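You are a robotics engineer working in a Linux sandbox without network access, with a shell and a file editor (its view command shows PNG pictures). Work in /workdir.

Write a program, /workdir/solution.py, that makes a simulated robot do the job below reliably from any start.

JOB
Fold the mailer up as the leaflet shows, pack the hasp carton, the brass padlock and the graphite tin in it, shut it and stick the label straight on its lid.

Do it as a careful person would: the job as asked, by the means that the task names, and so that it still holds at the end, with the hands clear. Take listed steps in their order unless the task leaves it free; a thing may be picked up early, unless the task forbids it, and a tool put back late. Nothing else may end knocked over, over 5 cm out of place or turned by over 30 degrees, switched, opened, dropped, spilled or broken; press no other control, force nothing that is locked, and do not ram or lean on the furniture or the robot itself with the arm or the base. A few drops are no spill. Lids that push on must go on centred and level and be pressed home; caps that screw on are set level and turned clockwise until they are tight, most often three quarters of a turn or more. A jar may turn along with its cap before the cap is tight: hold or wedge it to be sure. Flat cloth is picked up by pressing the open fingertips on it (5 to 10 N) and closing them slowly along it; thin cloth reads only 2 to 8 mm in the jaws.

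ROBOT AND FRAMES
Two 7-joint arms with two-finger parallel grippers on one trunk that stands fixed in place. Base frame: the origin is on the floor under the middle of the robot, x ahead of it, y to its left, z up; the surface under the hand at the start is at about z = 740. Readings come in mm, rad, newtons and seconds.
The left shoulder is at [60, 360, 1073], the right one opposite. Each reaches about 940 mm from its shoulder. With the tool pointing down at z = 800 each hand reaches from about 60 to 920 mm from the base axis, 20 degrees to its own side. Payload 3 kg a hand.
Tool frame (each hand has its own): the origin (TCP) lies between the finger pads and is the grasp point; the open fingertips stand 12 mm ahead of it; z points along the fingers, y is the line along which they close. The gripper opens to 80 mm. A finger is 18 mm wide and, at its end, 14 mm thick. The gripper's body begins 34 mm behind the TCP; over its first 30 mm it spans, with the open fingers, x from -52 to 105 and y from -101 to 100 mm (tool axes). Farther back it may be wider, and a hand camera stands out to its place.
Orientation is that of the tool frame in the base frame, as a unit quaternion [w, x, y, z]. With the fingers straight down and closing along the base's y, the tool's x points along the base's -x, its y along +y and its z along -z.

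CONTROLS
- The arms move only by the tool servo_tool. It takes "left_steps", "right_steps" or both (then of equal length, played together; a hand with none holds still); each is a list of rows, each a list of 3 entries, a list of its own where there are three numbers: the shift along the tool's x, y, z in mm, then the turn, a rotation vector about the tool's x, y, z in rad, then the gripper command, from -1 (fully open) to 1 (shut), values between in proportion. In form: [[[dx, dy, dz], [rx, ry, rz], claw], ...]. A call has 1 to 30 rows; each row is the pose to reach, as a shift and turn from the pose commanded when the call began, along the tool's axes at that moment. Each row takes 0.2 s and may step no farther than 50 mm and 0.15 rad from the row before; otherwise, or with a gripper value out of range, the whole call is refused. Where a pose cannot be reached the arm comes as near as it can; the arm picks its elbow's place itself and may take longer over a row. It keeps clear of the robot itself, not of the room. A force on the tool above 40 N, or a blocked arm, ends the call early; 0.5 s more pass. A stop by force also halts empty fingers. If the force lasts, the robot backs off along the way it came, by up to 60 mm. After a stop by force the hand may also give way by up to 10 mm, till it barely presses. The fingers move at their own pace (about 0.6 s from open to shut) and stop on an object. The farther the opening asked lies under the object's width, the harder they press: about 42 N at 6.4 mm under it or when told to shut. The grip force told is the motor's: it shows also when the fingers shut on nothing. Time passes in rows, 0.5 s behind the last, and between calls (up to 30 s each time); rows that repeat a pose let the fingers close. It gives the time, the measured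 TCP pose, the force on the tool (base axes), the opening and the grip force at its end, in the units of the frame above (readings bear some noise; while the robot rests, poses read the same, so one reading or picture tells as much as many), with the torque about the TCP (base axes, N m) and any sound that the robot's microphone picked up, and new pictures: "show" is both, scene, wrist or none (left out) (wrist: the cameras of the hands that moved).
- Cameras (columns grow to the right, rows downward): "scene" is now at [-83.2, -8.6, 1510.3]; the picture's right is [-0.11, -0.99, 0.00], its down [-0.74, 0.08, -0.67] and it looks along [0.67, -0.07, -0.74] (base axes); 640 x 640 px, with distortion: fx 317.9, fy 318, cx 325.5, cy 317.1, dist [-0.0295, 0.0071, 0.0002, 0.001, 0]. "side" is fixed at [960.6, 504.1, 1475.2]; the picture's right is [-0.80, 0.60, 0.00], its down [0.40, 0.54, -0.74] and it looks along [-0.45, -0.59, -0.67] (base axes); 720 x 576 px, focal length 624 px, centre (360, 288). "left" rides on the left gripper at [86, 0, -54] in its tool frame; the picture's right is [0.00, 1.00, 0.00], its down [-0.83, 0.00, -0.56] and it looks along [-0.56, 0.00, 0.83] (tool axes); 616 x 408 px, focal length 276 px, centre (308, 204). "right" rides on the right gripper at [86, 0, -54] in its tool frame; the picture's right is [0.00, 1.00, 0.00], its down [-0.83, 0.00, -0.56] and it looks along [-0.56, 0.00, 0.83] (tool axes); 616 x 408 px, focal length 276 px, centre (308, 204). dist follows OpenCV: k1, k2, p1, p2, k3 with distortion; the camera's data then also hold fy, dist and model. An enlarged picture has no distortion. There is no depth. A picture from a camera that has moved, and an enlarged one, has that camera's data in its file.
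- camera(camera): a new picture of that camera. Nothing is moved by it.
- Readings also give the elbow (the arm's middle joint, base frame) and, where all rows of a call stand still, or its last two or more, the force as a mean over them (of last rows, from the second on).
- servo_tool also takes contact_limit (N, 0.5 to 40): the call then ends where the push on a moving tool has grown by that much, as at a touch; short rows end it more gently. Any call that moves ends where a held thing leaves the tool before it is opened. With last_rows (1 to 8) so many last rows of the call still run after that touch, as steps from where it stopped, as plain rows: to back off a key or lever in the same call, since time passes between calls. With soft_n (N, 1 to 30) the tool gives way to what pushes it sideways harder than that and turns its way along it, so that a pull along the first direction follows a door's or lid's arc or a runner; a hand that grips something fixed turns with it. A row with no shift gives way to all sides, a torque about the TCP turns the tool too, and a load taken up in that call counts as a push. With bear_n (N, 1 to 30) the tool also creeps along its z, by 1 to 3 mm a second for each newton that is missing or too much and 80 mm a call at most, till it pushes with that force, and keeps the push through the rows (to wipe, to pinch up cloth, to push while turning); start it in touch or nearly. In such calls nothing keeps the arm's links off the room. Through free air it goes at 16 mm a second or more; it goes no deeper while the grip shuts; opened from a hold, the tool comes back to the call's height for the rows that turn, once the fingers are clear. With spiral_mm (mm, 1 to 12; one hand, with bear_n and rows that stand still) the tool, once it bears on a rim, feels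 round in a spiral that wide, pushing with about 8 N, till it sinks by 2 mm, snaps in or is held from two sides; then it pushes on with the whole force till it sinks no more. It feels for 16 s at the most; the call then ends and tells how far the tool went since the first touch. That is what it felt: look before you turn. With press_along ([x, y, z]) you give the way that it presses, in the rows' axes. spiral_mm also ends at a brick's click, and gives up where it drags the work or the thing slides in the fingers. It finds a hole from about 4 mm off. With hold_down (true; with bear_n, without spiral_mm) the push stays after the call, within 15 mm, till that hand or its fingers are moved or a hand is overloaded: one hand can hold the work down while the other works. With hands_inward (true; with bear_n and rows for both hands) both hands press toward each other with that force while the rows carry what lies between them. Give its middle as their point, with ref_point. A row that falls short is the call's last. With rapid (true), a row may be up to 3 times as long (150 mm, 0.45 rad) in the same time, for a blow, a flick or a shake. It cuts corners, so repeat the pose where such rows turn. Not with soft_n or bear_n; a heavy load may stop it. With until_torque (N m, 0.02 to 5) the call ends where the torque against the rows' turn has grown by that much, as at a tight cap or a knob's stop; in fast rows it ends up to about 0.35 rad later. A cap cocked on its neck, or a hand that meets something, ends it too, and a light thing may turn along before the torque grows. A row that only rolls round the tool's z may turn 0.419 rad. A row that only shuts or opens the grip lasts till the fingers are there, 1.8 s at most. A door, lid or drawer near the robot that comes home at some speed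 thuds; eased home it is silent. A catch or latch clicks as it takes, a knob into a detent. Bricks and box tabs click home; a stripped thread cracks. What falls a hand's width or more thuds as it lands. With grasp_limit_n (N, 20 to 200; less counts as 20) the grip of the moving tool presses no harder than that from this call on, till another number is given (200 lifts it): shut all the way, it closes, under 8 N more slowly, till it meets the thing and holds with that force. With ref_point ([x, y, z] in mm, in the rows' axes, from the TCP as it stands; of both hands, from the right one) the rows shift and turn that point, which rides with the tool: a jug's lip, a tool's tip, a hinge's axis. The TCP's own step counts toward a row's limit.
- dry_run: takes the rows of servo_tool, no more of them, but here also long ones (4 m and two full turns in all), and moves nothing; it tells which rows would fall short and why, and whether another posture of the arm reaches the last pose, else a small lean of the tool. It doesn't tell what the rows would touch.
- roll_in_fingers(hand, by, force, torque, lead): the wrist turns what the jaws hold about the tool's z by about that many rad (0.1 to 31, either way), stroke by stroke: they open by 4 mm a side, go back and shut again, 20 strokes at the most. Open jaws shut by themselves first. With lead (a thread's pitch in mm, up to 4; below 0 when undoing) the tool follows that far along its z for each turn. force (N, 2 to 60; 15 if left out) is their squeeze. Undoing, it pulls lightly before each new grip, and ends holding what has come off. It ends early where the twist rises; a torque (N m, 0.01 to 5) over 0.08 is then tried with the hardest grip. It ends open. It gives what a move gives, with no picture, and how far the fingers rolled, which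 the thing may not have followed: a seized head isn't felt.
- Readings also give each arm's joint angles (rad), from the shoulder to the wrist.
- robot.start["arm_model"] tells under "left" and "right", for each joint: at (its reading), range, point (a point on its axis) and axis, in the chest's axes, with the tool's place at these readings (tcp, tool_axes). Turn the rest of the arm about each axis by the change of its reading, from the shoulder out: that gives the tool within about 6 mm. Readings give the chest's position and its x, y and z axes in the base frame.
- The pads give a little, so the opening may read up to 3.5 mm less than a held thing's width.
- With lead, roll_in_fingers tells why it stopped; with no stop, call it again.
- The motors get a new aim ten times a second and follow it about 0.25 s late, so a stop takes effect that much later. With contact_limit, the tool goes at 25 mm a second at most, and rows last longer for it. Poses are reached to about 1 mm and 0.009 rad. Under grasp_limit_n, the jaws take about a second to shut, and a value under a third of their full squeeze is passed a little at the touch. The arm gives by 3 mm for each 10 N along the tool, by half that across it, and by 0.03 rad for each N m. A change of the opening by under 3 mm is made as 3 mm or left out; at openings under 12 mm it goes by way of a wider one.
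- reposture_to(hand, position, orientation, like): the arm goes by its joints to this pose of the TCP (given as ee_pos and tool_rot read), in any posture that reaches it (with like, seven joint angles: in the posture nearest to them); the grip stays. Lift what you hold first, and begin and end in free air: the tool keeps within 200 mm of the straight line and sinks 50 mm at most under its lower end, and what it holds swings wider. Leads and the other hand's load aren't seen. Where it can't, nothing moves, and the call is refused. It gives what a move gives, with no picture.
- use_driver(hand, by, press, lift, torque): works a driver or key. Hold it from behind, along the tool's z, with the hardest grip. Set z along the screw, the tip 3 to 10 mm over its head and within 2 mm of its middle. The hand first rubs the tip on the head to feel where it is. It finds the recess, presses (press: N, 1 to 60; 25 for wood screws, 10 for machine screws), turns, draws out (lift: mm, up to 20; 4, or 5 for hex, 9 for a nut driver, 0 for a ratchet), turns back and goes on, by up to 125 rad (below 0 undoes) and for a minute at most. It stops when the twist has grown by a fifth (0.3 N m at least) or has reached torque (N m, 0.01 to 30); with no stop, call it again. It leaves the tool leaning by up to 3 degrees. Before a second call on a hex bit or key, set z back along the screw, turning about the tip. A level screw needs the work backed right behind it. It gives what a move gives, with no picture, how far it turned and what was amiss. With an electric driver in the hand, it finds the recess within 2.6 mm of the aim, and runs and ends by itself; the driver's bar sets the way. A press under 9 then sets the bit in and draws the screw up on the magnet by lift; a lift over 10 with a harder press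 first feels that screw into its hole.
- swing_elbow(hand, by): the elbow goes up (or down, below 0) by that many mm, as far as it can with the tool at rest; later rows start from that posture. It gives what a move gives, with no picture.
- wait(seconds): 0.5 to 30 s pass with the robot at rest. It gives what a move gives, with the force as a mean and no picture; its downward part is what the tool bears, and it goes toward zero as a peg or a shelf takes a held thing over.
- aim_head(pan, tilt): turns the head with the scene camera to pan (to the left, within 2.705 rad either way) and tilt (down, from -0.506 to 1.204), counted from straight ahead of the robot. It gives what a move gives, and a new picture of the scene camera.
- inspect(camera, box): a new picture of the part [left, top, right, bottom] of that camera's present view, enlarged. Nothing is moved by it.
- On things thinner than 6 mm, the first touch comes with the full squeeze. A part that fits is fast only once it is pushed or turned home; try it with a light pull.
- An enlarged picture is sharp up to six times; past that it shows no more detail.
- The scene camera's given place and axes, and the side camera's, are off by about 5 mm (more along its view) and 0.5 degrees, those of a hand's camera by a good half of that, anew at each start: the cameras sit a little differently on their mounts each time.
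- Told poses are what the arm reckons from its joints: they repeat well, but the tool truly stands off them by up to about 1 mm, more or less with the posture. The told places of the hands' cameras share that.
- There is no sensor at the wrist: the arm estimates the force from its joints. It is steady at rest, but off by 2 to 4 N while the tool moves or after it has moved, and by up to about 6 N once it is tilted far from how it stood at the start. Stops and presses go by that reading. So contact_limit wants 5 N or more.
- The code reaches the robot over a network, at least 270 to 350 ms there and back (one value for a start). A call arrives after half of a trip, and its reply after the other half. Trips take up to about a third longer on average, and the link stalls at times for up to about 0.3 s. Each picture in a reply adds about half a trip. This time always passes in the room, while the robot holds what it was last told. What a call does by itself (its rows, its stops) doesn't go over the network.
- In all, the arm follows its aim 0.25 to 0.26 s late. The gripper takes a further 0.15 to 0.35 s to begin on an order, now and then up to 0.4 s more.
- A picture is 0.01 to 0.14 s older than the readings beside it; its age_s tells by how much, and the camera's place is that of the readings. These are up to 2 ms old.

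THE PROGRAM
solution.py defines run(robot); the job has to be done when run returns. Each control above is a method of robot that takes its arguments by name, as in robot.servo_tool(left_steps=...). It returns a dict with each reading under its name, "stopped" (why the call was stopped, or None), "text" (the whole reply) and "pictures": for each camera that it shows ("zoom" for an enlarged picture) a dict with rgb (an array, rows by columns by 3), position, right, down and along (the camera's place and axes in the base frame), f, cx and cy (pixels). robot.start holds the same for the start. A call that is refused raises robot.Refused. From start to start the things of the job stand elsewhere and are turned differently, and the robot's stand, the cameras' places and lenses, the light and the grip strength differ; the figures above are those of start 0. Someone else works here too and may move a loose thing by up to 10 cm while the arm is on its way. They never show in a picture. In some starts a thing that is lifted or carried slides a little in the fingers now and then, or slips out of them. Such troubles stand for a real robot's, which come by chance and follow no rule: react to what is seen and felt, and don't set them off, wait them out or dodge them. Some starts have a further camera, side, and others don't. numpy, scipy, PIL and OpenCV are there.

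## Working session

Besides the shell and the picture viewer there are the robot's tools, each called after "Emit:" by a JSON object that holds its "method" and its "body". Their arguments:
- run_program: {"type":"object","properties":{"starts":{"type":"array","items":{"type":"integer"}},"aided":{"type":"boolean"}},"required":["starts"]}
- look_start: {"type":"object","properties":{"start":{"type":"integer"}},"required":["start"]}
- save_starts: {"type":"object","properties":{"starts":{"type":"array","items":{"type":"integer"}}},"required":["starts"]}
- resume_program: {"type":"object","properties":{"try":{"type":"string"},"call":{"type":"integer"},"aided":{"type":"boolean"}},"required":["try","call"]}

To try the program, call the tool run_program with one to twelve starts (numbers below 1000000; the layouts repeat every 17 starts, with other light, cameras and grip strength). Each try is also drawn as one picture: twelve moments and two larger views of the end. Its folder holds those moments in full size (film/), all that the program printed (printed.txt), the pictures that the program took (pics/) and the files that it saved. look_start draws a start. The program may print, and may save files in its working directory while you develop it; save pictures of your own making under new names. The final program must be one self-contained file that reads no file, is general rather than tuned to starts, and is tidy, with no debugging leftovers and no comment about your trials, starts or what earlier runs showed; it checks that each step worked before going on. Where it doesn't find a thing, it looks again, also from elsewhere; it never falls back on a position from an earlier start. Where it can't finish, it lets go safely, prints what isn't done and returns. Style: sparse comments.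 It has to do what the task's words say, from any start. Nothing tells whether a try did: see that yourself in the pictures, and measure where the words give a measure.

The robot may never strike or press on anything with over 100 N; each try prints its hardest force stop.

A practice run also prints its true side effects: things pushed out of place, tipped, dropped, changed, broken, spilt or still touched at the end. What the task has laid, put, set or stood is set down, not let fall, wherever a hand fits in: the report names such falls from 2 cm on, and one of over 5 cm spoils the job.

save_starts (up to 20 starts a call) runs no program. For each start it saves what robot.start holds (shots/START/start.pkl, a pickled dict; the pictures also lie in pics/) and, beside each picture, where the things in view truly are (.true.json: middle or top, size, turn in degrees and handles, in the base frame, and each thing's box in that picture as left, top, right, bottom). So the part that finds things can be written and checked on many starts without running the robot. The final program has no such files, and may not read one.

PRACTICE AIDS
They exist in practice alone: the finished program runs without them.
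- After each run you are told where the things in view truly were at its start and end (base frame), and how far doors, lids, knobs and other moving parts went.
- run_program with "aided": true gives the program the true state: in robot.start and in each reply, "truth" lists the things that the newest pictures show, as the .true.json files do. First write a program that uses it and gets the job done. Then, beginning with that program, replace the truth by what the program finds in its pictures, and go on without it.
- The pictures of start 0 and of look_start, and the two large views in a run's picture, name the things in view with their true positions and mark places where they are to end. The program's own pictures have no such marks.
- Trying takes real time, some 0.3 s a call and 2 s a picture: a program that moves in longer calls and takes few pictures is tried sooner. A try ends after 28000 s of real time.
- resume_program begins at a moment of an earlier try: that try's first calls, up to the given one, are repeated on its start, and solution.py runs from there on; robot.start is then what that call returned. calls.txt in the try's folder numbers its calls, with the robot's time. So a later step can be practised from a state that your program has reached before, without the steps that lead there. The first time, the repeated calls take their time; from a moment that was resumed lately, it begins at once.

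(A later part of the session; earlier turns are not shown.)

```bash
cd /workdir; cat src/c_job.py
```

```text
# ---------------------------------------------------------------- the job

# Folding the back wall by the lid: roll, back wall, lid's slope, slack along u, front wall.
BACK_FOLD = np.array([(36, 0, 0, 0, 80), (34, 10, 16, -1, 80), (30, 22, 30, -2, 80), (24, 42, 48, -3, 80),
                      (15, 62, 60, -3, 78), (6, 80, 70, -4, 74), (1, 98, 78, -5, 70), (0, 115, 86, -5, 65),
                      (0, 128, 92, -5, 61), (0, 138, 96, -5, 58), (0, 145, 98, -5, 57)], float)
# Creasing a side wall: roll, its angle, radius of the finger, lean of the hand.
SIDE_FOLD = [(26, -9, 116, 60), (24, 10, 112, 58), (21, 30, 108, 54), (18, 50, 102, 48), (14, 65, 100, 42),
             (8, 80, 100, 38), (0, 94, 100, 35)]
SIDE_RISE = [(38, 135, 12), (42, 110, 13), (54, 102, 18), (66, 100, 25), (80, 100, 32), (92, 100, 35)]
# Squeezing its tabs in: the outer finger's v and z, the opening, lean of the hand.
SQUEEZE = [(95.5, 27, 32, 0), (97, 26, 24, -10), (98, 26, 18, -12), (98, 27, 14, -10), (94.3, 25, 8, 0)]
SETBACK = 84  # from the table's edge to the mailer's middle while the front wall is folded
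LABEL_PLACE = -20 * Y  # on the lid, as the leaflet shows it
Good = namedtuple('Good', 'title width force u v z roll')
GOODS = {'carton': Good('hasp carton', 36, 20, 0, -47, 18.5, -14),
         'padlock': Good('brass padlock', 40, 40, 6, 45, 18.5, 14),
         'tin': Good('graphite tin', 44, 40, 6, -3, 25, 0)}
Hold = namedtuple('Hold', 'side v lean wall roll frame')


class Job:
    def __init__(self, robot):
        self.arms = Arms(robot)
        self.eyes = Eyes(self.arms)
        self.gazes = cycle(((500, -80), (520, 140), (520, -300)))
        self.shape = dict.fromkeys(FOLDS, 0.0)
        self.outcomes = [{}]
        self.box = self.place = self.holder = self.edge = self.room = None
        self.lifted, self.doubted = set(), []

    # ------------------------------------------------------------ looking

    def views(self, frame):
        points = np.concatenate([c for folds in self.outcomes for c in corners_of(frame, {**self.shape, **folds})])
        views = [view for view in (self.eyes.see(camera, points) for camera in self.eyes.mounts) if view]
        if not views:
            raise Trouble('the mailer is out of sight')
        return views

    def expect(self, names, *angles):
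        """Notes how the folds about to be worked may stand afterwards, the wanted way first."""
        self.outcomes = [dict(zip(names, np.atleast_1d(a))) for a in angles]

    def fit(self, frame, play=ON_TABLE, slack=2, bent={}):
        views = self.views(frame)
        fits = [fit_mailer(views, frame, {**self.shape, **folds, **bent}, play,
                           {k: 12 if k in folds else slack for k in FOLDS}) for folds in self.outcomes]
        return max(fits, key=lambda fit: fit.length + 30 * (fit is fits[0]))

    def seen(self):
        """Tries to find the mailer on the table anew, and how the folds stand that were last worked."""
        fit = self.fit(self.box)
        if not sound(fit):
            wide = self.eyes.around('scene', self.box, 0, 330)
            found = search_mailer(wide, fit.shape, self.box.origin, 150, self.box.yaw + np.arange(-48, 49, 4))
            fit = max(fit, self.fit(found), key=lambda fit: fit.length)
        if sound(fit):
            self.box, self.shape, self.outcomes = fit.frame, fit.shape, [{}]
        return sound(fit)

    def look(self):
        if not self.seen():
            self.clear_hands()
            if not self.seen():
                raise Trouble('the mailer is not to be seen as expected')
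        return self.box

    def look_in_hand(self, before=None):
        """Where the tipped mailer hangs in the holding hand."""
        s, v, _, _, roll, _ = self.holder
        self.check_pinch(s, 'front wall')
        wanted, low = before or self.box.rolled(roll), ('outer', -np.sign(roll))
        fit = self.fit(wanted, IN_HAND, 5, {low: max(self.shape[low], abs(roll) * 0.5)})
        if (not sound(fit) or fit.frame.distance(wanted, [(-56, v, 48)]) > 8
                or fit.frame.angle(wanted) > (5 if before else 9)):
            raise Trouble('the mailer slipped in the fingers')
        self.shape.update({k: fit.shape[k] for k in self.outcomes[0]})
        self.outcomes = [{}]
        return fit.frame

    def survey(self):
        """Finds the flat mailer and the table's edge, and measures the cameras' places on it."""
        self.box = Frame.flat(next(self.gazes), 0)
        self.eyes.aim_head(self.box.origin)
        self.clear_hands()
        area = self.box.point([(x, y, 0) for x in (-240, 360) for y in (-540, 540)])
        scene = self.eyes.see('scene', area)
        found = search_mailer(scene, self.shape, self.box.origin, 270, range(-60, 61, 4))
        self.box = fit_mailer([scene], found, self.shape, ON_TABLE, {}).frame
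        self.clear_hands()
        views, points = self.views(self.box), np.concatenate(corners_of(self.box, self.shape))
        for camera, v, z in ((130, 170, 210), (180, 130, 260)):
            self.arms.move({s: [Frame.flat(self.box.origin, 0).pose([10, v * s, z], tool(camera * s), 80)]
                            for s in SIDES})
            views += [self.eyes.see(NAME[s], points) for s in SIDES]
        self.clear_hands()
        views = [view for view in views + [self.eyes.see('scene', points)] if view]
        fit = fit_mailer(views, self.box, self.shape, ON_TABLE, {}, (3, 3, 4, 0.4, 0.4, 0.4))
        if fit.share < 0.85 or fit.length < 4000:
            raise Trouble('the flat mailer was not seen well')
        self.box = fit.frame
        self.eyes.mounts.update(fit.mounts)
        scene = self.eyes.see('scene', area)
        self.edge = find_edge(scene, self.box.origin[1])
        if self.edge is None:
            raise Trouble("the table's edge was not seen")
        self.room = Room(scene, self.box, self.edge)

    def search(self, s, title, find, places):
        """Looks round for a thing with the head and with a hand. What a close look once missed comes last."""
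        doubted = None
        for u, v in places:
            near = Frame.flat(self.place.point([u, v, 0]), 0)
            for camera in ('scene', NAME[s]):
                if camera != 'scene':
                    self.arms.move({s: [near.pose([-30, 0, 310], tool(140 * s), 60)]})
                found = find(camera, near, 230)
                if camera != 'scene':
                    self.park(s)
                if found and all(found.distance(other, [(0, 0, 0)]) > 25 for other in self.doubted):
                    return found
                doubted = found or doubted
        if not doubted:
            raise Trouble(f'the {title} was not found')
        return doubted

    def look_closely(self, s, title, find, guess, above):
        for _ in range(3):
            self.arms.move({s: [above(guess)]})
            found = find(NAME[s], guess, 115)
            if not found:
                self.doubted.append(guess)
                raise Trouble(f'the {title} is no longer where it was seen')
            if norm(found.origin - guess.origin) < 15:
                return found
            guess = found
        raise Trouble(f'the {title} does not stay in its place')

    # ------------------------------------------------------------ coming and going

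    def parking(self, s, R, gap):
        x, y, _ = self.box.origin
        return Pose(np.array([np.clip(x, 440, 520), y + 320 * s, TABLE + 450]) + 150 * R[:, 2], R, gap)

    def ready(self, s, way):
        """Turns a hand, high beside the mailer, to suit a way."""
        now = self.arms.aim[s]
        parked = self.parking(s, now.R, way[0].gap)
        try:
            if norm(parked.p - now.p) > 15:
                self.arms.move({s: [parked]}, step=45)
            if len(way) == 1 and norm(rotvec(now.R.T @ way[0].R)) < 0.1:
                return
        except OutOfReach:
            if self.arms.aim[s].p[2] < TABLE + 200:
                raise
        self.arms.swing(s, [self.parking(s, way[0].R, way[0].gap)] + way)

    def park(self, s):
        self.ready(s, [self.parking(s, tool(90 * s), self.arms.aim[s].gap)])

    def withdraw(self, s):
        """Lets go, backs out along the fingers and parks."""
        pose = self.arms.aim[s]
        if pose.p[2] < TABLE + 280:
            if pose.gap < 20 and self.arms.width(s) > 1:
                self.arms.set_gap(s, max(45, self.arms.width(s) + 10))
            back = self.arms.aim[s].shifted(-65 * pose.R[:, 2])
            with suppress(OutOfReach):
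                self.arms.move({s: [back, back.shifted(40 * Z)]}, step=25)
        self.park(s)

    def clear_hands(self):
        for s in SIDES:
            if not self.holder or s != self.holder.side:
                self.withdraw(s)
        self.let_go()

    def approach(self, ways):
        """Brings hands to the first poses of their ways, and looks again from there."""
        for s, way in ways.items():
            self.ready(s, way(self.box))
        for _ in range(3):
            before = self.box
            self.arms.move({s: way(before)[:1] for s, way in ways.items()})
            if self.look().distance(before) < 8:
                return self.box
        raise Trouble('the mailer does not stay in its place')

    def check_pinch(self, s, part, low=1.5, high=5):
        if not low < self.arms.width(s) < high:
            raise Trouble(f'the {NAME[s]} hand does not hold the {part}')

    # ------------------------------------------------------------ holding the mailer by its front wall

    def holding(self, roll, wall=None):
        s, v, lean, usual, _, frame = self.holder
        return on_front(frame.rolled(roll), s, v, 0, wall or usual, lean=lean)

    def hold(self, s, v=72, lean=0, wall=90, aside=0):
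        """Pinches the front wall and slides the mailer to the working place, or so far to the left of it."""
        if self.holder and self.holder[:2] == (s, s * v) and self.arms.width(s) > 1.5:
            return
        self.let_go()
        rest, place = self.shape['front'], self.place.moved(aside * Y)

        def grip(F, gap, up=0, part=0):
            return on_front(F, s, s * v, gap, rest + part * (wall - rest), up, lean)

        F = self.approach({s: lambda F: [grip(F, 50, 55), grip(F, 50), grip(place.rolled(-26 * s), 0, 0, 1)]})
        if not self.arms.move({s: [grip(F, 50, 30), grip(F, 50)]}, step=10, contact_limit=12):
            raise Trouble(f'the {NAME[s]} hand met something at the front wall')
        self.arms.set_gap(s, 0, grasp_limit_n=200)
        self.check_pinch(s, 'front wall')
        self.holder = Hold(s, s * v, lean, wall, 0, place)
        self.arms.move({s: [grip(F.towards(place, k), 0, 0, k) for k in np.arange(1, 5) / 4]}, step=12)
        self.box, self.shape['front'] = place, wall
        if self.look().distance(place) > 9 or not self.holder:
            raise Trouble('the mailer is not held squarely')

    def tip(self, roll):
        """Rolls the held mailer so that one side comes off the table."""
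        s, start = self.holder.side, self.holder.roll
        self.holder = self.holder._replace(roll=roll)
        if roll != start:
            self.arms.move({s: [self.holding(r) for r in np.linspace(start, roll, 7)[1:]]})
        return self.look_in_hand()

    def let_go(self):
        """Lays the held mailer flat, lets its front wall spring back and parks the hand."""
        if not self.holder:
            return
        s, roll = self.holder.side, self.holder.roll
        way = [self.holding(roll * part ** 2) for part in np.linspace(1, 0, 13)[1:]] * bool(roll)
        if not self.locked(RIGHT):
            way.append(self.holding(0, 80))
            self.shape['front'] = 80
        self.holder = None
        if way:
            self.arms.move({s: way}, contact_limit=12)
        # The card can cling to a pad; sliding down along the wall frees it.
        pose = self.arms.aim[s].opened(22)
        deeper = pose.shifted(10 * pose.R[:, 2])
        self.arms.move({s: [pose, pose, deeper, deeper, deeper.opened(50), deeper.opened(50)]}, step=4)
        self.withdraw(s)

    def slide(self, aside=0):
        """Slides the open mailer to the working place, or beside it, unless it is there."""
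        if self.box.distance(self.place.moved(aside * Y)) > 30 and self.lift() > 85:
            self.hold(RIGHT, aside=aside)
            self.let_go()
            self.look()

    def locked(self, s):
        return self.shape['outer', s] > 80 and self.shape['inner', s] > 75

    # ------------------------------------------------------------ folding

    def push_to_edge(self):
        """Squares the flat mailer to the table's edge, with its front wall standing out over it."""
        for _ in range(4):
            F = self.box
            if abs(F.origin[0] - self.edge - SETBACK) < 6 and abs(F.yaw) < 4:
                return
            goal = self.room.place(F, [self.edge + SETBACK], F.origin[1], 30)
            ends = {s: np.sign(F.local(F.point(100 * s * Y) * 2 - goal.point(100 * s * Y))[0] + 3) for s in SIDES}
            F = self.approach({s: lambda F, s=s: [behind_side(F, s, 78 * ends[s], z) for z in (110, 0)]
                               for s in SIDES})
            # The fingertips feel slowly for the table, and then skim just above it.
            heights = (40, 20, 10, 5, 3, 2.4, *np.arange(2, -1.7, -0.6), -1.6)
            self.arms.move({s: [behind_side(F, s, 78 * ends[s], z) for z in heights] for s in SIDES})
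            skim = {s: self.arms.pose(s).p[2] - self.arms.aim[s].p[2] - 0.2 for s in SIDES}
            self.arms.move({s: [behind_side(F, s, 78 * ends[s], skim[s])]
                            + [behind_side(F.towards(goal, k), s, 66.8 * ends[s], skim[s]) for k in np.arange(9) / 8]
                            for s in SIDES}, step=12)
            self.arms.move({s: [behind_side(goal, s, 70 * ends[s], z) for z in (skim[s], 110)] for s in SIDES})
            self.box = goal
            self.look()
        raise Trouble("the mailer does not come square to the table's edge")

    def fold_front(self):
        self.push_to_edge()
        self.clear_hands()
        move = self.arms.move

        def under(F):
            return [under_front(F, u, z) for u, z in ((-115, 110), (-130, 30), (-124, -2), (-106, -20))]

        F = self.approach({RIGHT: lambda F: [on_bottom(F, 110), on_bottom(F, 0)],
                           LEFT: lambda F: under(F) + [against_front(F, 90), against_front(F, 143)]})
        if abs(F.origin[0] - self.edge - SETBACK) > 9 or abs(F.yaw) > 6:
            raise Trouble("the mailer has left the table's edge")
        move({RIGHT: [on_bottom(F, 8)]})
        unloaded = self.arms.force(RIGHT)
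        move({RIGHT: [on_bottom(F, z) for z in (5, 4, 3, 2.3, 1.6, 1)]})
        missing = 16 - (self.arms.force(RIGHT) - unloaded)[2]
        move({RIGHT: [on_bottom(F, 1 - np.clip(missing / 4.2, -2, 4))]})
        self.expect(['front'], 80, 40, 0)
        move({LEFT: under(F)[1:]})
< truncated lines 303-420 >
...  (90,) * 7, (*walls, 85, 85, 52, 50, 55), (*walls, 85, 85, 46, 6, 2))
        move({s: rise(F)}, step=15)
        roof = between([(105, 49.5, 50, 35), (96, 47, 50, 35), (95.5, 42, 50, 20), (95.5, 34, 42, 8)], 4)
        move({s: [astride_side(F, s, *k) for k in [(105, 49.5, 50, 35)] + roof]}, step=6)
        clicks = self.arms.clicks
        for _ in range(6):
            for k in SQUEEZE:
                move({s: [astride_side(F, s, *k)] * 3}, step=5, swivel=3.5)
            if self.arms.width(s) < 16.5:
                # Pinched, the tabs stand over their slots and the fingers drag them in; the palm seats them.
                move({s: [astride_side(F, s, 94.3, 18, 8, 0)]}, step=2, contact_limit=20)
                move({s: [astride_side(F, s, 97.5, 24, 17, 0)] * 3}, step=5)
                move({s: [astride_side(F, s, 97.5, 6, 17, 0)]}, step=3, contact_limit=20)
                move({s: [astride_side(F, s, 97.5, 26, 17, 0)]}, step=8)
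            if self.arms.clicks > clicks:
                del self.outcomes[1:]
                break
        if s == RIGHT:
            # Ears that the clamp has opened would block the left wall, so the fingertips push them back.
            keys = ((70, 0), (70, 28), (48, 28), (48, -2), (48, 28), (100, 50))
            move({LEFT: [over_ears(F, z, 50, 0, out, 76) for z, out in keys]}, step=10)
        move({s: [astride_side(F, s, 105, z, 32, 0) for z in (26, 26, 26, 110)]})
        self.park(s)
        if s == RIGHT:
            self.park(LEFT)
        self.look()
        if not self.locked(s):
            raise Trouble(f'the {NAME[s]} wall is not locked')

    def lift(self):
        """How far the lid stands above shut."""
        return 180 - self.shape['back'] - self.shape['lid']

    def crease_flap(self):
        self.hold(RIGHT)
        start, peak, rest = (self.lift(), self.shape['flap']), (150, 100), (122, 52)
        F = self.approach({LEFT: lambda F: [on_flap(F, LEFT, *start, 50, 80), on_flap(F, LEFT, *start, 0),
                                            on_flap(F, LEFT, *peak, 0)]})
        start = self.lift(), self.shape['flap']
        self.arms.move({LEFT: [on_flap(F, LEFT, *start, 50, back) for back in (20, 0)]})
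        self.arms.set_gap(LEFT, 0)
        self.check_pinch(LEFT, 'tuck flap')
        self.expect(['lid', 'flap'], (-27, 50), (-22, 25), (-19, 0))
        self.arms.move({LEFT: [on_flap(F, LEFT, *k, 0) for k in between([start, peak], 12)]})
        self.arms.wait(1)
        self.arms.move({LEFT: [on_flap(F, LEFT, *k, 0) for k in between([peak, rest], 6)]})
        self.arms.set_gap(LEFT, 40)
        self.clear_hands()
        self.look()
        if self.shape['flap'] < 35:
            raise Trouble('the tuck flap is not creased')

    # ------------------------------------------------------------ packing

    def holds(self, name):
        """Looks from above whether one of the goods lies in the mailer."""
        self.arms.move({LEFT: [self.box.pose([0, 0, 150], tool(180), 50)]})
        plan = self.eyes.around('left', self.box, 10, 110).plan(self.box, 15, 85, 1)
        self.park(LEFT)
        return colours_of_goods(plan, 1)[name][35:145].sum() > 300

    def carry(self, name, way):
        if not (self.arms.move({LEFT: way}, step=22, carrying=True) and self.arms.width(LEFT) > 10):
            raise Trouble(f'the {GOODS[name].title} slipped from the fingers')

    def beside(self, v, z):
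        """The left hand's lane into the mailer, in front of the lid's wing."""
        return self.box.pose([-10, v, z], tool(178), 0)

    def set_in(self, name, u, short):
        """Brings the held thing into the mailer, with the middle of its body at u."""
        good = GOODS[name]
        self.carry(name, [self.beside(255, 48 + short)])
        if name == 'carton':
            held = self.box.moved([-10, 255, 46], -2)
            u -= np.clip(carton_offset(self.eyes.around('left', held, 16, 60), held), -30, 30)
        if not self.seen():
            raise Trouble('the mailer is not to be seen as expected')

        def put(up):
            return self.box.pose([u, good.v, good.z + short + up], turn(good.roll * X) @ tool(180), 0, (0, 0, 6))

        self.carry(name, [self.beside(155, 84), put(70), put(60)])
        self.arms.move({LEFT: [put(0)]}, step=6, carrying=True, contact_limit=8)
        if self.arms.pose(LEFT).p[2] - put(0).p[2] > 22:
            raise Trouble(f'the {good.title} met something on its way down')
        self.arms.set_gap(LEFT, good.width + 5)
        self.arms.move({LEFT: [put(up).opened(good.width + 5) for up in (30, 100)]})

    def pack(self, name):
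        good, move = GOODS[name], self.arms.move

        def find(camera, near, half):
            view = self.eyes.around(camera, near, 10, half)
            return view and find_grip(view, name, good.width, near, half)

        def grip(spot, z, gap=good.width + 20):
            return spot.pose((z + spot.short) * Z, tool((spot.yaw - 45) % 180 + 45 - spot.yaw), gap, (0, 0, 6))

        self.let_go()
        if name in self.lifted and self.holds(name):
            return
        spot = self.search(LEFT, good.title, find, ((50, 330), (0, 90), (200, 420), (-100, 450)))
        u, v, _ = self.look().local(spot.origin)
        if abs(u) < 50 and abs(v) < 82:
            return
        if -180 < u < 260 and v < 230:
            self.slide(max(-135, self.place.local(spot.origin)[1] - 245))
        self.ready(LEFT, [grip(spot, 100), grip(spot, 8), self.beside(-47, 15)])
        spot = self.look_closely(LEFT, good.title, find, spot, lambda spot: grip(spot, 100))
        move({LEFT: [grip(spot, 100), grip(spot, 60)]})
        if not move({LEFT: [grip(spot, 8)]}, step=8, contact_limit=8):
            raise Trouble(f'the hand met something beside the {good.title}')
        self.arms.set_gap(LEFT, 0, grasp_limit_n=good.force)
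        self.check_pinch(LEFT, good.title, good.width - 4, good.width + 3)
        self.lifted.add(name)
        shackle_ahead = name == 'padlock' and grip(spot, 0).R[:, 0] @ spot.axes[:, 0] < 0
        try:
            self.carry(name, [grip(spot, z, 0) for z in (25, 45)])
            self.set_in(name, good.u - 14 * shackle_ahead, spot.short)
        except Trouble:
            if self.arms.aim[LEFT].gap == 0 and self.arms.width(LEFT) > 10:
                here = self.arms.aim[LEFT]
                self.carry(name, [here.shifted((TABLE + 100 - here.p[2]) * Z), self.beside(255, 88), grip(spot, 45, 0)])
                move({LEFT: [grip(spot, 8, 0)]}, step=6, carrying=True, contact_limit=8)
                self.arms.set_gap(LEFT, good.width + 20)
            raise
        if not self.holds(name):
            raise Trouble(f'the {good.title} is not in the mailer')

    # ------------------------------------------------------------ shutting

    def fold_wing(self, s):
        """One hand steadies the lid by its flap while the other sweeps a wing in."""
        def sweep(F, angles, off=0):
            return [behind_wing(F, s, self.lift(), a, off) for a in angles]

        def steady(F, gap, back=0):
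            return on_flap(F, -s, self.lift(), self.shape['flap'], gap, back)

        self.slide()
        F = self.approach({s: lambda F: [sweep(F, [0], 25)[0].shifted(F.axes @ [0, 70 * s, 40])] + sweep(F, (0, 150)),
                           -s: lambda F: [steady(F, 50, 80), steady(F, 0)]})
        self.arms.move({-s: [steady(F, 50, 20), steady(F, 50)], s: sweep(F, [0], 12)})
        self.arms.set_gap(-s, 0, grasp_limit_n=200)
        self.check_pinch(-s, 'tuck flap')
        self.expect([('wing', s)], 88, 45, 0)
        self.arms.move({s: sweep(F, (*range(0, 121, 15), 130, 140, 152))})
        self.arms.wait(3)
        clear = sweep(F, [90], 12)[0]
        self.arms.move({s: sweep(F, (135, 120, 105, 90)) + [clear, clear.shifted(F.axes @ [0, 80 * s, 60])]})
        self.arms.set_gap(-s, 40)
        self.arms.move({-s: [steady(F, 40, 70)]})
        for side in SIDES:
            self.park(side)
        self.look()
        if self.shape['wing', s] < 72:
            raise Trouble(f'the {NAME[s]} wing is not folded')

    def shut(self):
        """The left hand bends the flap in behind the front wall while the right one backs the mailer."""
        move = self.arms.move

        def push(F, lifts, off=0):
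            return [over_corner(F, lift, self.shape['flap'] + 5, 8, off) for lift in lifts]

        def backing(F):
            return [behind_box(F, *k) for k in ((-10, 190, -270), (30, 80, -160), (20, 10, -60), (10,), (3,), ())]

        self.slide()
        start = max(self.lift(), 58)
        F = self.approach({LEFT: lambda F: [push(F, [start], 12)[0].shifted(40 * Z), over_corner(F, 34, 108)],
                           RIGHT: backing})
        self.expect(['lid', 'flap'], (90, 90), (72, 100), (52, 62), (35, 60), (10, 50), (-27, 50))
        move({LEFT: push(F, [start], 12)})
        move({LEFT: push(F, np.linspace(start, 55, 8)) + [over_corner(F, 45, 58)]}, step=12)
        move({LEFT: [over_corner(F, 41, 68)]}, step=5)
        move({RIGHT: backing(F)[1:]})
        for k in ((38, 82), (37, 98), (35, 116), (28, 116), (21, 109)):
            move({LEFT: [over_corner(F, *k)]}, step=5)
        move({LEFT: [on_lid(F, 16, -20), on_lid(F, 11, -12)]}, step=4, contact_limit=20)
        move({RIGHT: backing(F)[3::-1]})
        move({LEFT: [on_lid(F, 5, -3), on_lid(F, -2, 1)]}, step=3, contact_limit=15)
        self.arms.wait(5)
        move({LEFT: [on_lid(F, 8, 0), F.pose([-40, 0, 200], tool(90), 40)]})
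        for s in SIDES:
            self.park(s)
        self.look()
        if self.lift() > 5:
            raise Trouble('the lid does not stay shut')

    # ------------------------------------------------------------ labelling

    def label_near(self, camera, near, half):
        view = self.eyes.around(camera, near, LABEL_HEIGHT, half)
        return view and find_label(view, near, half)

    def take_label(self):
        """Pinches the label's near right corner and peels it off the feeder."""
        move = self.arms.move

        def above(G):
            return G.pose([0, 0, 200], tool(180), 32)

        G = self.search(RIGHT, 'label', self.label_near, ((60, -340), (160, -240), (0, -450)))
        self.ready(RIGHT, [above(G), at_label(G, -22, 80, 32), at_label(self.box, -42, 73, 0)])
        G = self.look_closely(RIGHT, 'label', self.label_near, G, above)
        move({RIGHT: [at_label(G, -45, 150, 32), at_label(G, -45, 130, 32)]})
        if not move({RIGHT: [at_label(G, y, 80, 32) for y in (-45, -22)]}, step=6, contact_limit=8):
            raise Trouble('the hand met something at the label')
        move({RIGHT: [at_label(G, -22, z, gap) for z, gap in ((80, 22), (81, 14), (82, 7), (82, 0)) for _ in (0, 1)]},
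             grasp_limit_n=30)
        peel = ((-22, 86), (-21, 92), (-19, 100), (-16, 108), (-13, 116), (-13, 130))
        if not move({RIGHT: [at_label(G, *k, 0) for k in peel]}, step=3, contact_limit=8):
            raise Trouble('the label does not come off the feeder')
        move({RIGHT: [at_label(G, -22, 160, 0)]})
        return G

    def lay_label(self, L):
        """Lays the held label loosely on the lid at L, and corrects for how it sits in the fingers."""
        move, H = self.arms.move, L
        self.ready(LEFT, [above_label(L), on_label(L, 0, 60)])
        move({RIGHT: [at_label(H, -26, 160, 0)]}, step=25)
        move({LEFT: [above_label(L)]})
        for left in (2, 1, 0):
            move({RIGHT: [at_label(H, -13, 110, 0)]}, step=12)
            move({RIGHT: [at_label(H, y, z, 0) for y, z in ((-13, 98), (-18, 88), (-21, 80), (-22, 73))]}, step=3)
            laid = self.laid_label(L)
            if not laid or not left or laid.angle(L) < 3.2 and norm(laid.origin - L.origin) < 7:
                return H, laid
            move({RIGHT: [at_label(H, y, z, 0) for y, z in ((-18, 88), (-13, 110))]}, step=4)
            H = H.carried(laid, L)

    def laid_label(self, L):
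        view = self.eyes.around('left', L, LID_HEIGHT, 75)
        return view and find_laid_label(view, L)

    def label_on_lid(self):
        self.clear_hands()
        L = self.look().moved(LABEL_PLACE)
        self.ready(LEFT, [above_label(L), on_label(L, 0, 60)])
        self.arms.move({LEFT: [above_label(L)]})
        return self.laid_label(L)

    def tack_label(self):
        """The right hand brings the label, and lets go once the left one has pressed its free end down."""
        move = self.arms.move
        self.clear_hands()
        self.look()
        feeder = self.take_label()
        self.lifted.add('label')
        H, L = self.lay_label(self.look().moved(LABEL_PLACE))
        if not L and self.label_near('scene', feeder, 160):
            raise Trouble('the label stayed on the feeder')
        L = L or H
        move({LEFT: [on_label(L, 0, 150, 120)]})
        for x in (14, -14, 0):
            move({LEFT: [on_label(L, x, 80), on_label(L, x, 66)]})
            move({LEFT: [on_label(L, x, 52)]}, step=3, contact_limit=6)
            if x:
                move({LEFT: [on_label(L, x, 72)]})
        move({RIGHT: [at_label(H, -19, 77, 10)] * 3})
        move({RIGHT: [at_label(H, -42, 77, 10), at_label(H, -55, 80, 10)]}, step=3)
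        move({RIGHT: [at_label(H, -200, 190, 10)]})
        self.park(RIGHT)
        move({LEFT: [on_label(L, 0, 90)]})
        return L

    def stick_label(self):
        L = 'label' in self.lifted and self.label_on_lid() or self.tack_label()
        self.arms.move({LEFT: [L.pose([0, 0, 110], tool(180), 0)]})
        for gap in (0, 26, 49):
            for x in (0, 16, -16):
                self.arms.move({LEFT: [L.pose([x, 0, z], tool(180), gap)
                                       for z in (72, 72, 66, 62, 59, 56.5, 56.5, 56.5, 72)]})
        stuck = self.label_on_lid()
        self.clear_hands()
        if not stuck or stuck.angle(self.box) > 5:
            raise Trouble('the label is not seen to lie straight on the lid')


def sound(fit):
    return fit.share > 0.7 and fit.length > 250


def steps_of(job):
    return [('find the flat mailer', job.survey),
            ('fold the front wall', job.fold_front),
            ('fold the back wall', job.fold_back),
            ('fold the left ears', lambda: job.fold_ears(LEFT)),
            ('fold the right ears', lambda: job.fold_ears(RIGHT)),
            ('crease the right wall', lambda: job.crease_side(RIGHT)),
            ('lock the right wall', lambda: job.lock_side(RIGHT)),
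            ('crease the left wall', lambda: job.crease_side(LEFT)),
            ('lock the left wall', lambda: job.lock_side(LEFT)),
            ('crease the tuck flap', job.crease_flap),
            *((f'pack the {good.title}', lambda name=name: job.pack(name)) for name, good in GOODS.items()),
            ('fold the left wing', lambda: job.fold_wing(LEFT)),
            ('fold the right wing', lambda: job.fold_wing(RIGHT)),
            ('shut the lid', job.shut),
            ('stick the label', job.stick_label)]
```

```bash
cd /workdir; sed -n 298,424p src/c_job.py; cat src/d_run.py
```

```text
        move({RIGHT: [on_bottom(F, z) for z in (5, 4, 3, 2.3, 1.6, 1)]})
        missing = 16 - (self.arms.force(RIGHT) - unloaded)[2]
        move({RIGHT: [on_bottom(F, 1 - np.clip(missing / 4.2, -2, 4))]})
        self.expect(['front'], 80, 40, 0)
        move({LEFT: under(F)[1:]})
        move({LEFT: [under_front(F, u, z) for u, z in ((-105, -13), (-105, -5), (-104, 5), (-101, 16), (-96, 26))]
              + [against_front(F, a) for a in (*range(45, 136, 10), 143)]}, step=8)
        self.arms.wait(6)
        move({LEFT: [against_front(F, a) for a in (125, 110, 95, 80, 65, 55)]
              + [under_front(F, -100, 80), under_front(F, -80, 140, 60)]})
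        self.park(LEFT)
        move({RIGHT: [on_bottom(F, 15), on_bottom(F, 150)]})
        self.park(RIGHT)
        self.look()
        if self.shape['front'] < 60:
            raise Trouble('the front wall does not stand')
        self.place = self.room.place(self.box, np.arange(self.edge + SETBACK, 560, 10), -70, 160)

    def fold_back(self):
        """The left hand takes the lid by its wing and drives the back wall over with it."""
        self.hold(RIGHT, -60, -10, 80)
        F, back = self.box, max(0, self.shape['back'])
        first = [np.interp(back, BACK_FOLD[:, 1], column) for column in BACK_FOLD.T]
        first[2] = back + self.shape['lid']
        keys = [first] + [k for k in BACK_FOLD if k[1] > back + 5]

        def both(keys):
            return {LEFT: [on_wing(F.rolled(k[0]), k[1], k[2], 0, du=k[3]) for k in keys],
                    RIGHT: [self.holding(k[0], k[4]) for k in keys]}

        self.ready(LEFT, [on_wing(F.rolled(first[0]), *first[1:3], 80, 90)] + both(keys[::3])[LEFT])
        G = self.tip(first[0])
        self.arms.move({LEFT: [on_wing(G, *first[1:3], 80, out) for out in (90, 0)]})
        self.arms.set_gap(LEFT, 0)
        self.check_pinch(LEFT, 'lid wing')
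        self.holder = self.holder._replace(roll=0)
        self.expect(['back', 'lid'], (74, -19), (40, -12), (5, 0))
        self.arms.move(both(between(keys, 3)), step=49)
        self.arms.wait(6)
        self.arms.move(both(between([keys[-1], (0, 78, 60, 0, 80)], 10)), step=49)
        self.arms.set_gap(LEFT, 60)
        self.clear_hands()
        self.look()
        if self.shape['back'] < 62:
            raise Trouble('the back wall does not stand')

    def fold_ears(self, s):
        self.hold(-s)
        sweep, retreat = range(0, 151, 15), (135, 120, 105, 90)
        back, front = ('back ear', s), ('front ear', s)

        def behind(G):
            return [at_back_ear(G, s, 0, 26, up, radius) for up, radius in ((70, 130), (10, 75), (0, 42))]

        G = self.box.rolled(26 * s)
        self.ready(s, behind(G)[:1] + [ear(G, s, a) for ear in (at_back_ear, at_front_ear) for a in (0, 75, 150)])
        G = self.tip(26 * s)
        if self.shape[back] < 76:
            self.expect([back], 85, 45, 0)
            self.arms.move({s: behind(G) + [at_back_ear(G, s, a) for a in sweep]})
            self.arms.wait(4)
            self.arms.move({s: [at_back_ear(G, s, a) for a in retreat]
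                            + [at_back_ear(G, s, 80, 16), at_back_ear(G, s, 80, 20, 35)]})
        self.arms.move({s: [at_front_ear(G, s, 0, 22, 50)]})
        G = self.look_in_hand(G)
        self.expect([front], 85, 45, 0)
        self.arms.move({s: [at_front_ear(G, s, 0, 22)] + [at_front_ear(G, s, a) for a in sweep]})
        self.arms.wait(4)
        self.arms.move({s: [at_front_ear(G, s, a) for a in retreat]
                        + [at_front_ear(G, s, 80, 16), at_front_ear(G, s, 80, 20, 70)]})
        self.park(s)
        self.look_in_hand(G)
        if min(self.shape[back], self.shape[front]) < 70:
            raise Trouble(f'the {NAME[s]} ears are not folded in')

    def crease_side(self, s):
        """Bends a side wall up, so that a finger can get under it afterwards."""
        self.hold(-s)
        F, keys = self.box, between(SIDE_FOLD, 3)

        def under(G):
            return [under_side(G, s, *k) for k in ((40, 190, 40), (15, 170, 55), (-12, 150, 60), (-9, 116, 60))]

        self.ready(s, under(F.rolled(26 * s))[::3] + [under_side(F, s, *SIDE_RISE[-1])])
        self.arms.move({s: under(self.tip(26 * s))})
        self.holder = self.holder._replace(roll=0)
        self.expect([('outer', s)], 46, 22, 0)
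        self.arms.move({s: [under_side(F.rolled(k[0] * s), s, *k[1:]) for k in keys],
                        -s: [self.holding(k[0] * s) for k in keys]}, step=49)
        self.arms.wait(2)
        self.arms.move({s: [under_side(F, s, *k) for k in SIDE_RISE[::-1]]})
        self.withdraw(s)
        self.look()
        if self.shape['outer', s] < 36:
            raise Trouble(f'the {NAME[s]} wall is not creased')

    def clamp_ears(self):
        """The left hand presses the left ears down, which draws the front and back walls upright."""
        self.let_go()
        F = self.approach({LEFT: lambda F: [over_ears(F, 110, 80, 0, 40), over_ears(F, 53, 50)]})
        self.arms.move({LEFT: [over_ears(F, 80, 80, 0, 20), over_ears(F, 68, 80)]})
        keys = ((59, 80, 3), (57.5, 72, 2), (56, 63, 1), (54.5, 54, 0), (53, 50, 0))
        self.arms.move({LEFT: [over_ears(F, *k) for k in keys for _ in range(3)]}, step=4)
        self.expect(['front', 'back'], (88, 88), (80, 73))

    def lock_side(self, s):
        """Rolls a side wall over the ears and squeezes its tabs into their slots."""
        if s == RIGHT:
            self.clamp_ears()
        else:
            self.hold(RIGHT)
        move = self.arms.move

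        def rise(F):
            if self.shape['top', s] > 25:
                return [astride_side(F, s, *k) for k in ((175, 100, 80, 35), (150, 62, 80, 35), (135, 45, 80, 35))]
            return ([under_side(F, s, 50, 190, 12)] + [under_side(F, s, *k) for k in SIDE_RISE]
                    + [under_side(F, s, 105, 97, 35, 35)])

        F = self.approach({s: lambda F: rise(F)[::3] + [astride_side(F, s, 98, 26, 18, -12)]})
        walls = (88, 88) if s == LEFT else (80, 73)
        self.expect(['front', 'back', ('front ear', s), ('back ear', s), ('outer', s), ('top', s), ('inner', s)],
                    (90,) * 7, (*walls, 85, 85, 52, 50, 55), (*walls, 85, 85, 46, 6, 2))
        move({s: rise(F)}, step=15)
        roof = between([(105, 49.5, 50, 35), (96, 47, 50, 35), (95.5, 42, 50, 20), (95.5, 34, 42, 8)], 4)
        move({s: [astride_side(F, s, *k) for k in [(105, 49.5, 50, 35)] + roof]}, step=6)
        clicks = self.arms.clicks


def attempt(job, step):
    """Tries a step up to five times; after a failure the hands let go and the mailer is looked for again."""
    for left in range(4, -1, -1):
        try:
            step()
            return True
        except (Trouble, ValueError, cv2.error) as trouble:
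            print(trouble)
        try:
            job.clear_hands()
            if left and job.room:
                job.look()
        except (Trouble, ValueError, cv2.error) as trouble:
            print(trouble)
    return False


def run(robot):
    job = Job(robot)
    steps = steps_of(job)
    for i, (_, step) in enumerate(steps):
        if not attempt(job, step):
            print('Not done:', '; '.join(title for title, _ in steps[i:]))
            return
    print('The mailer is folded, packed, shut and labelled.')
```

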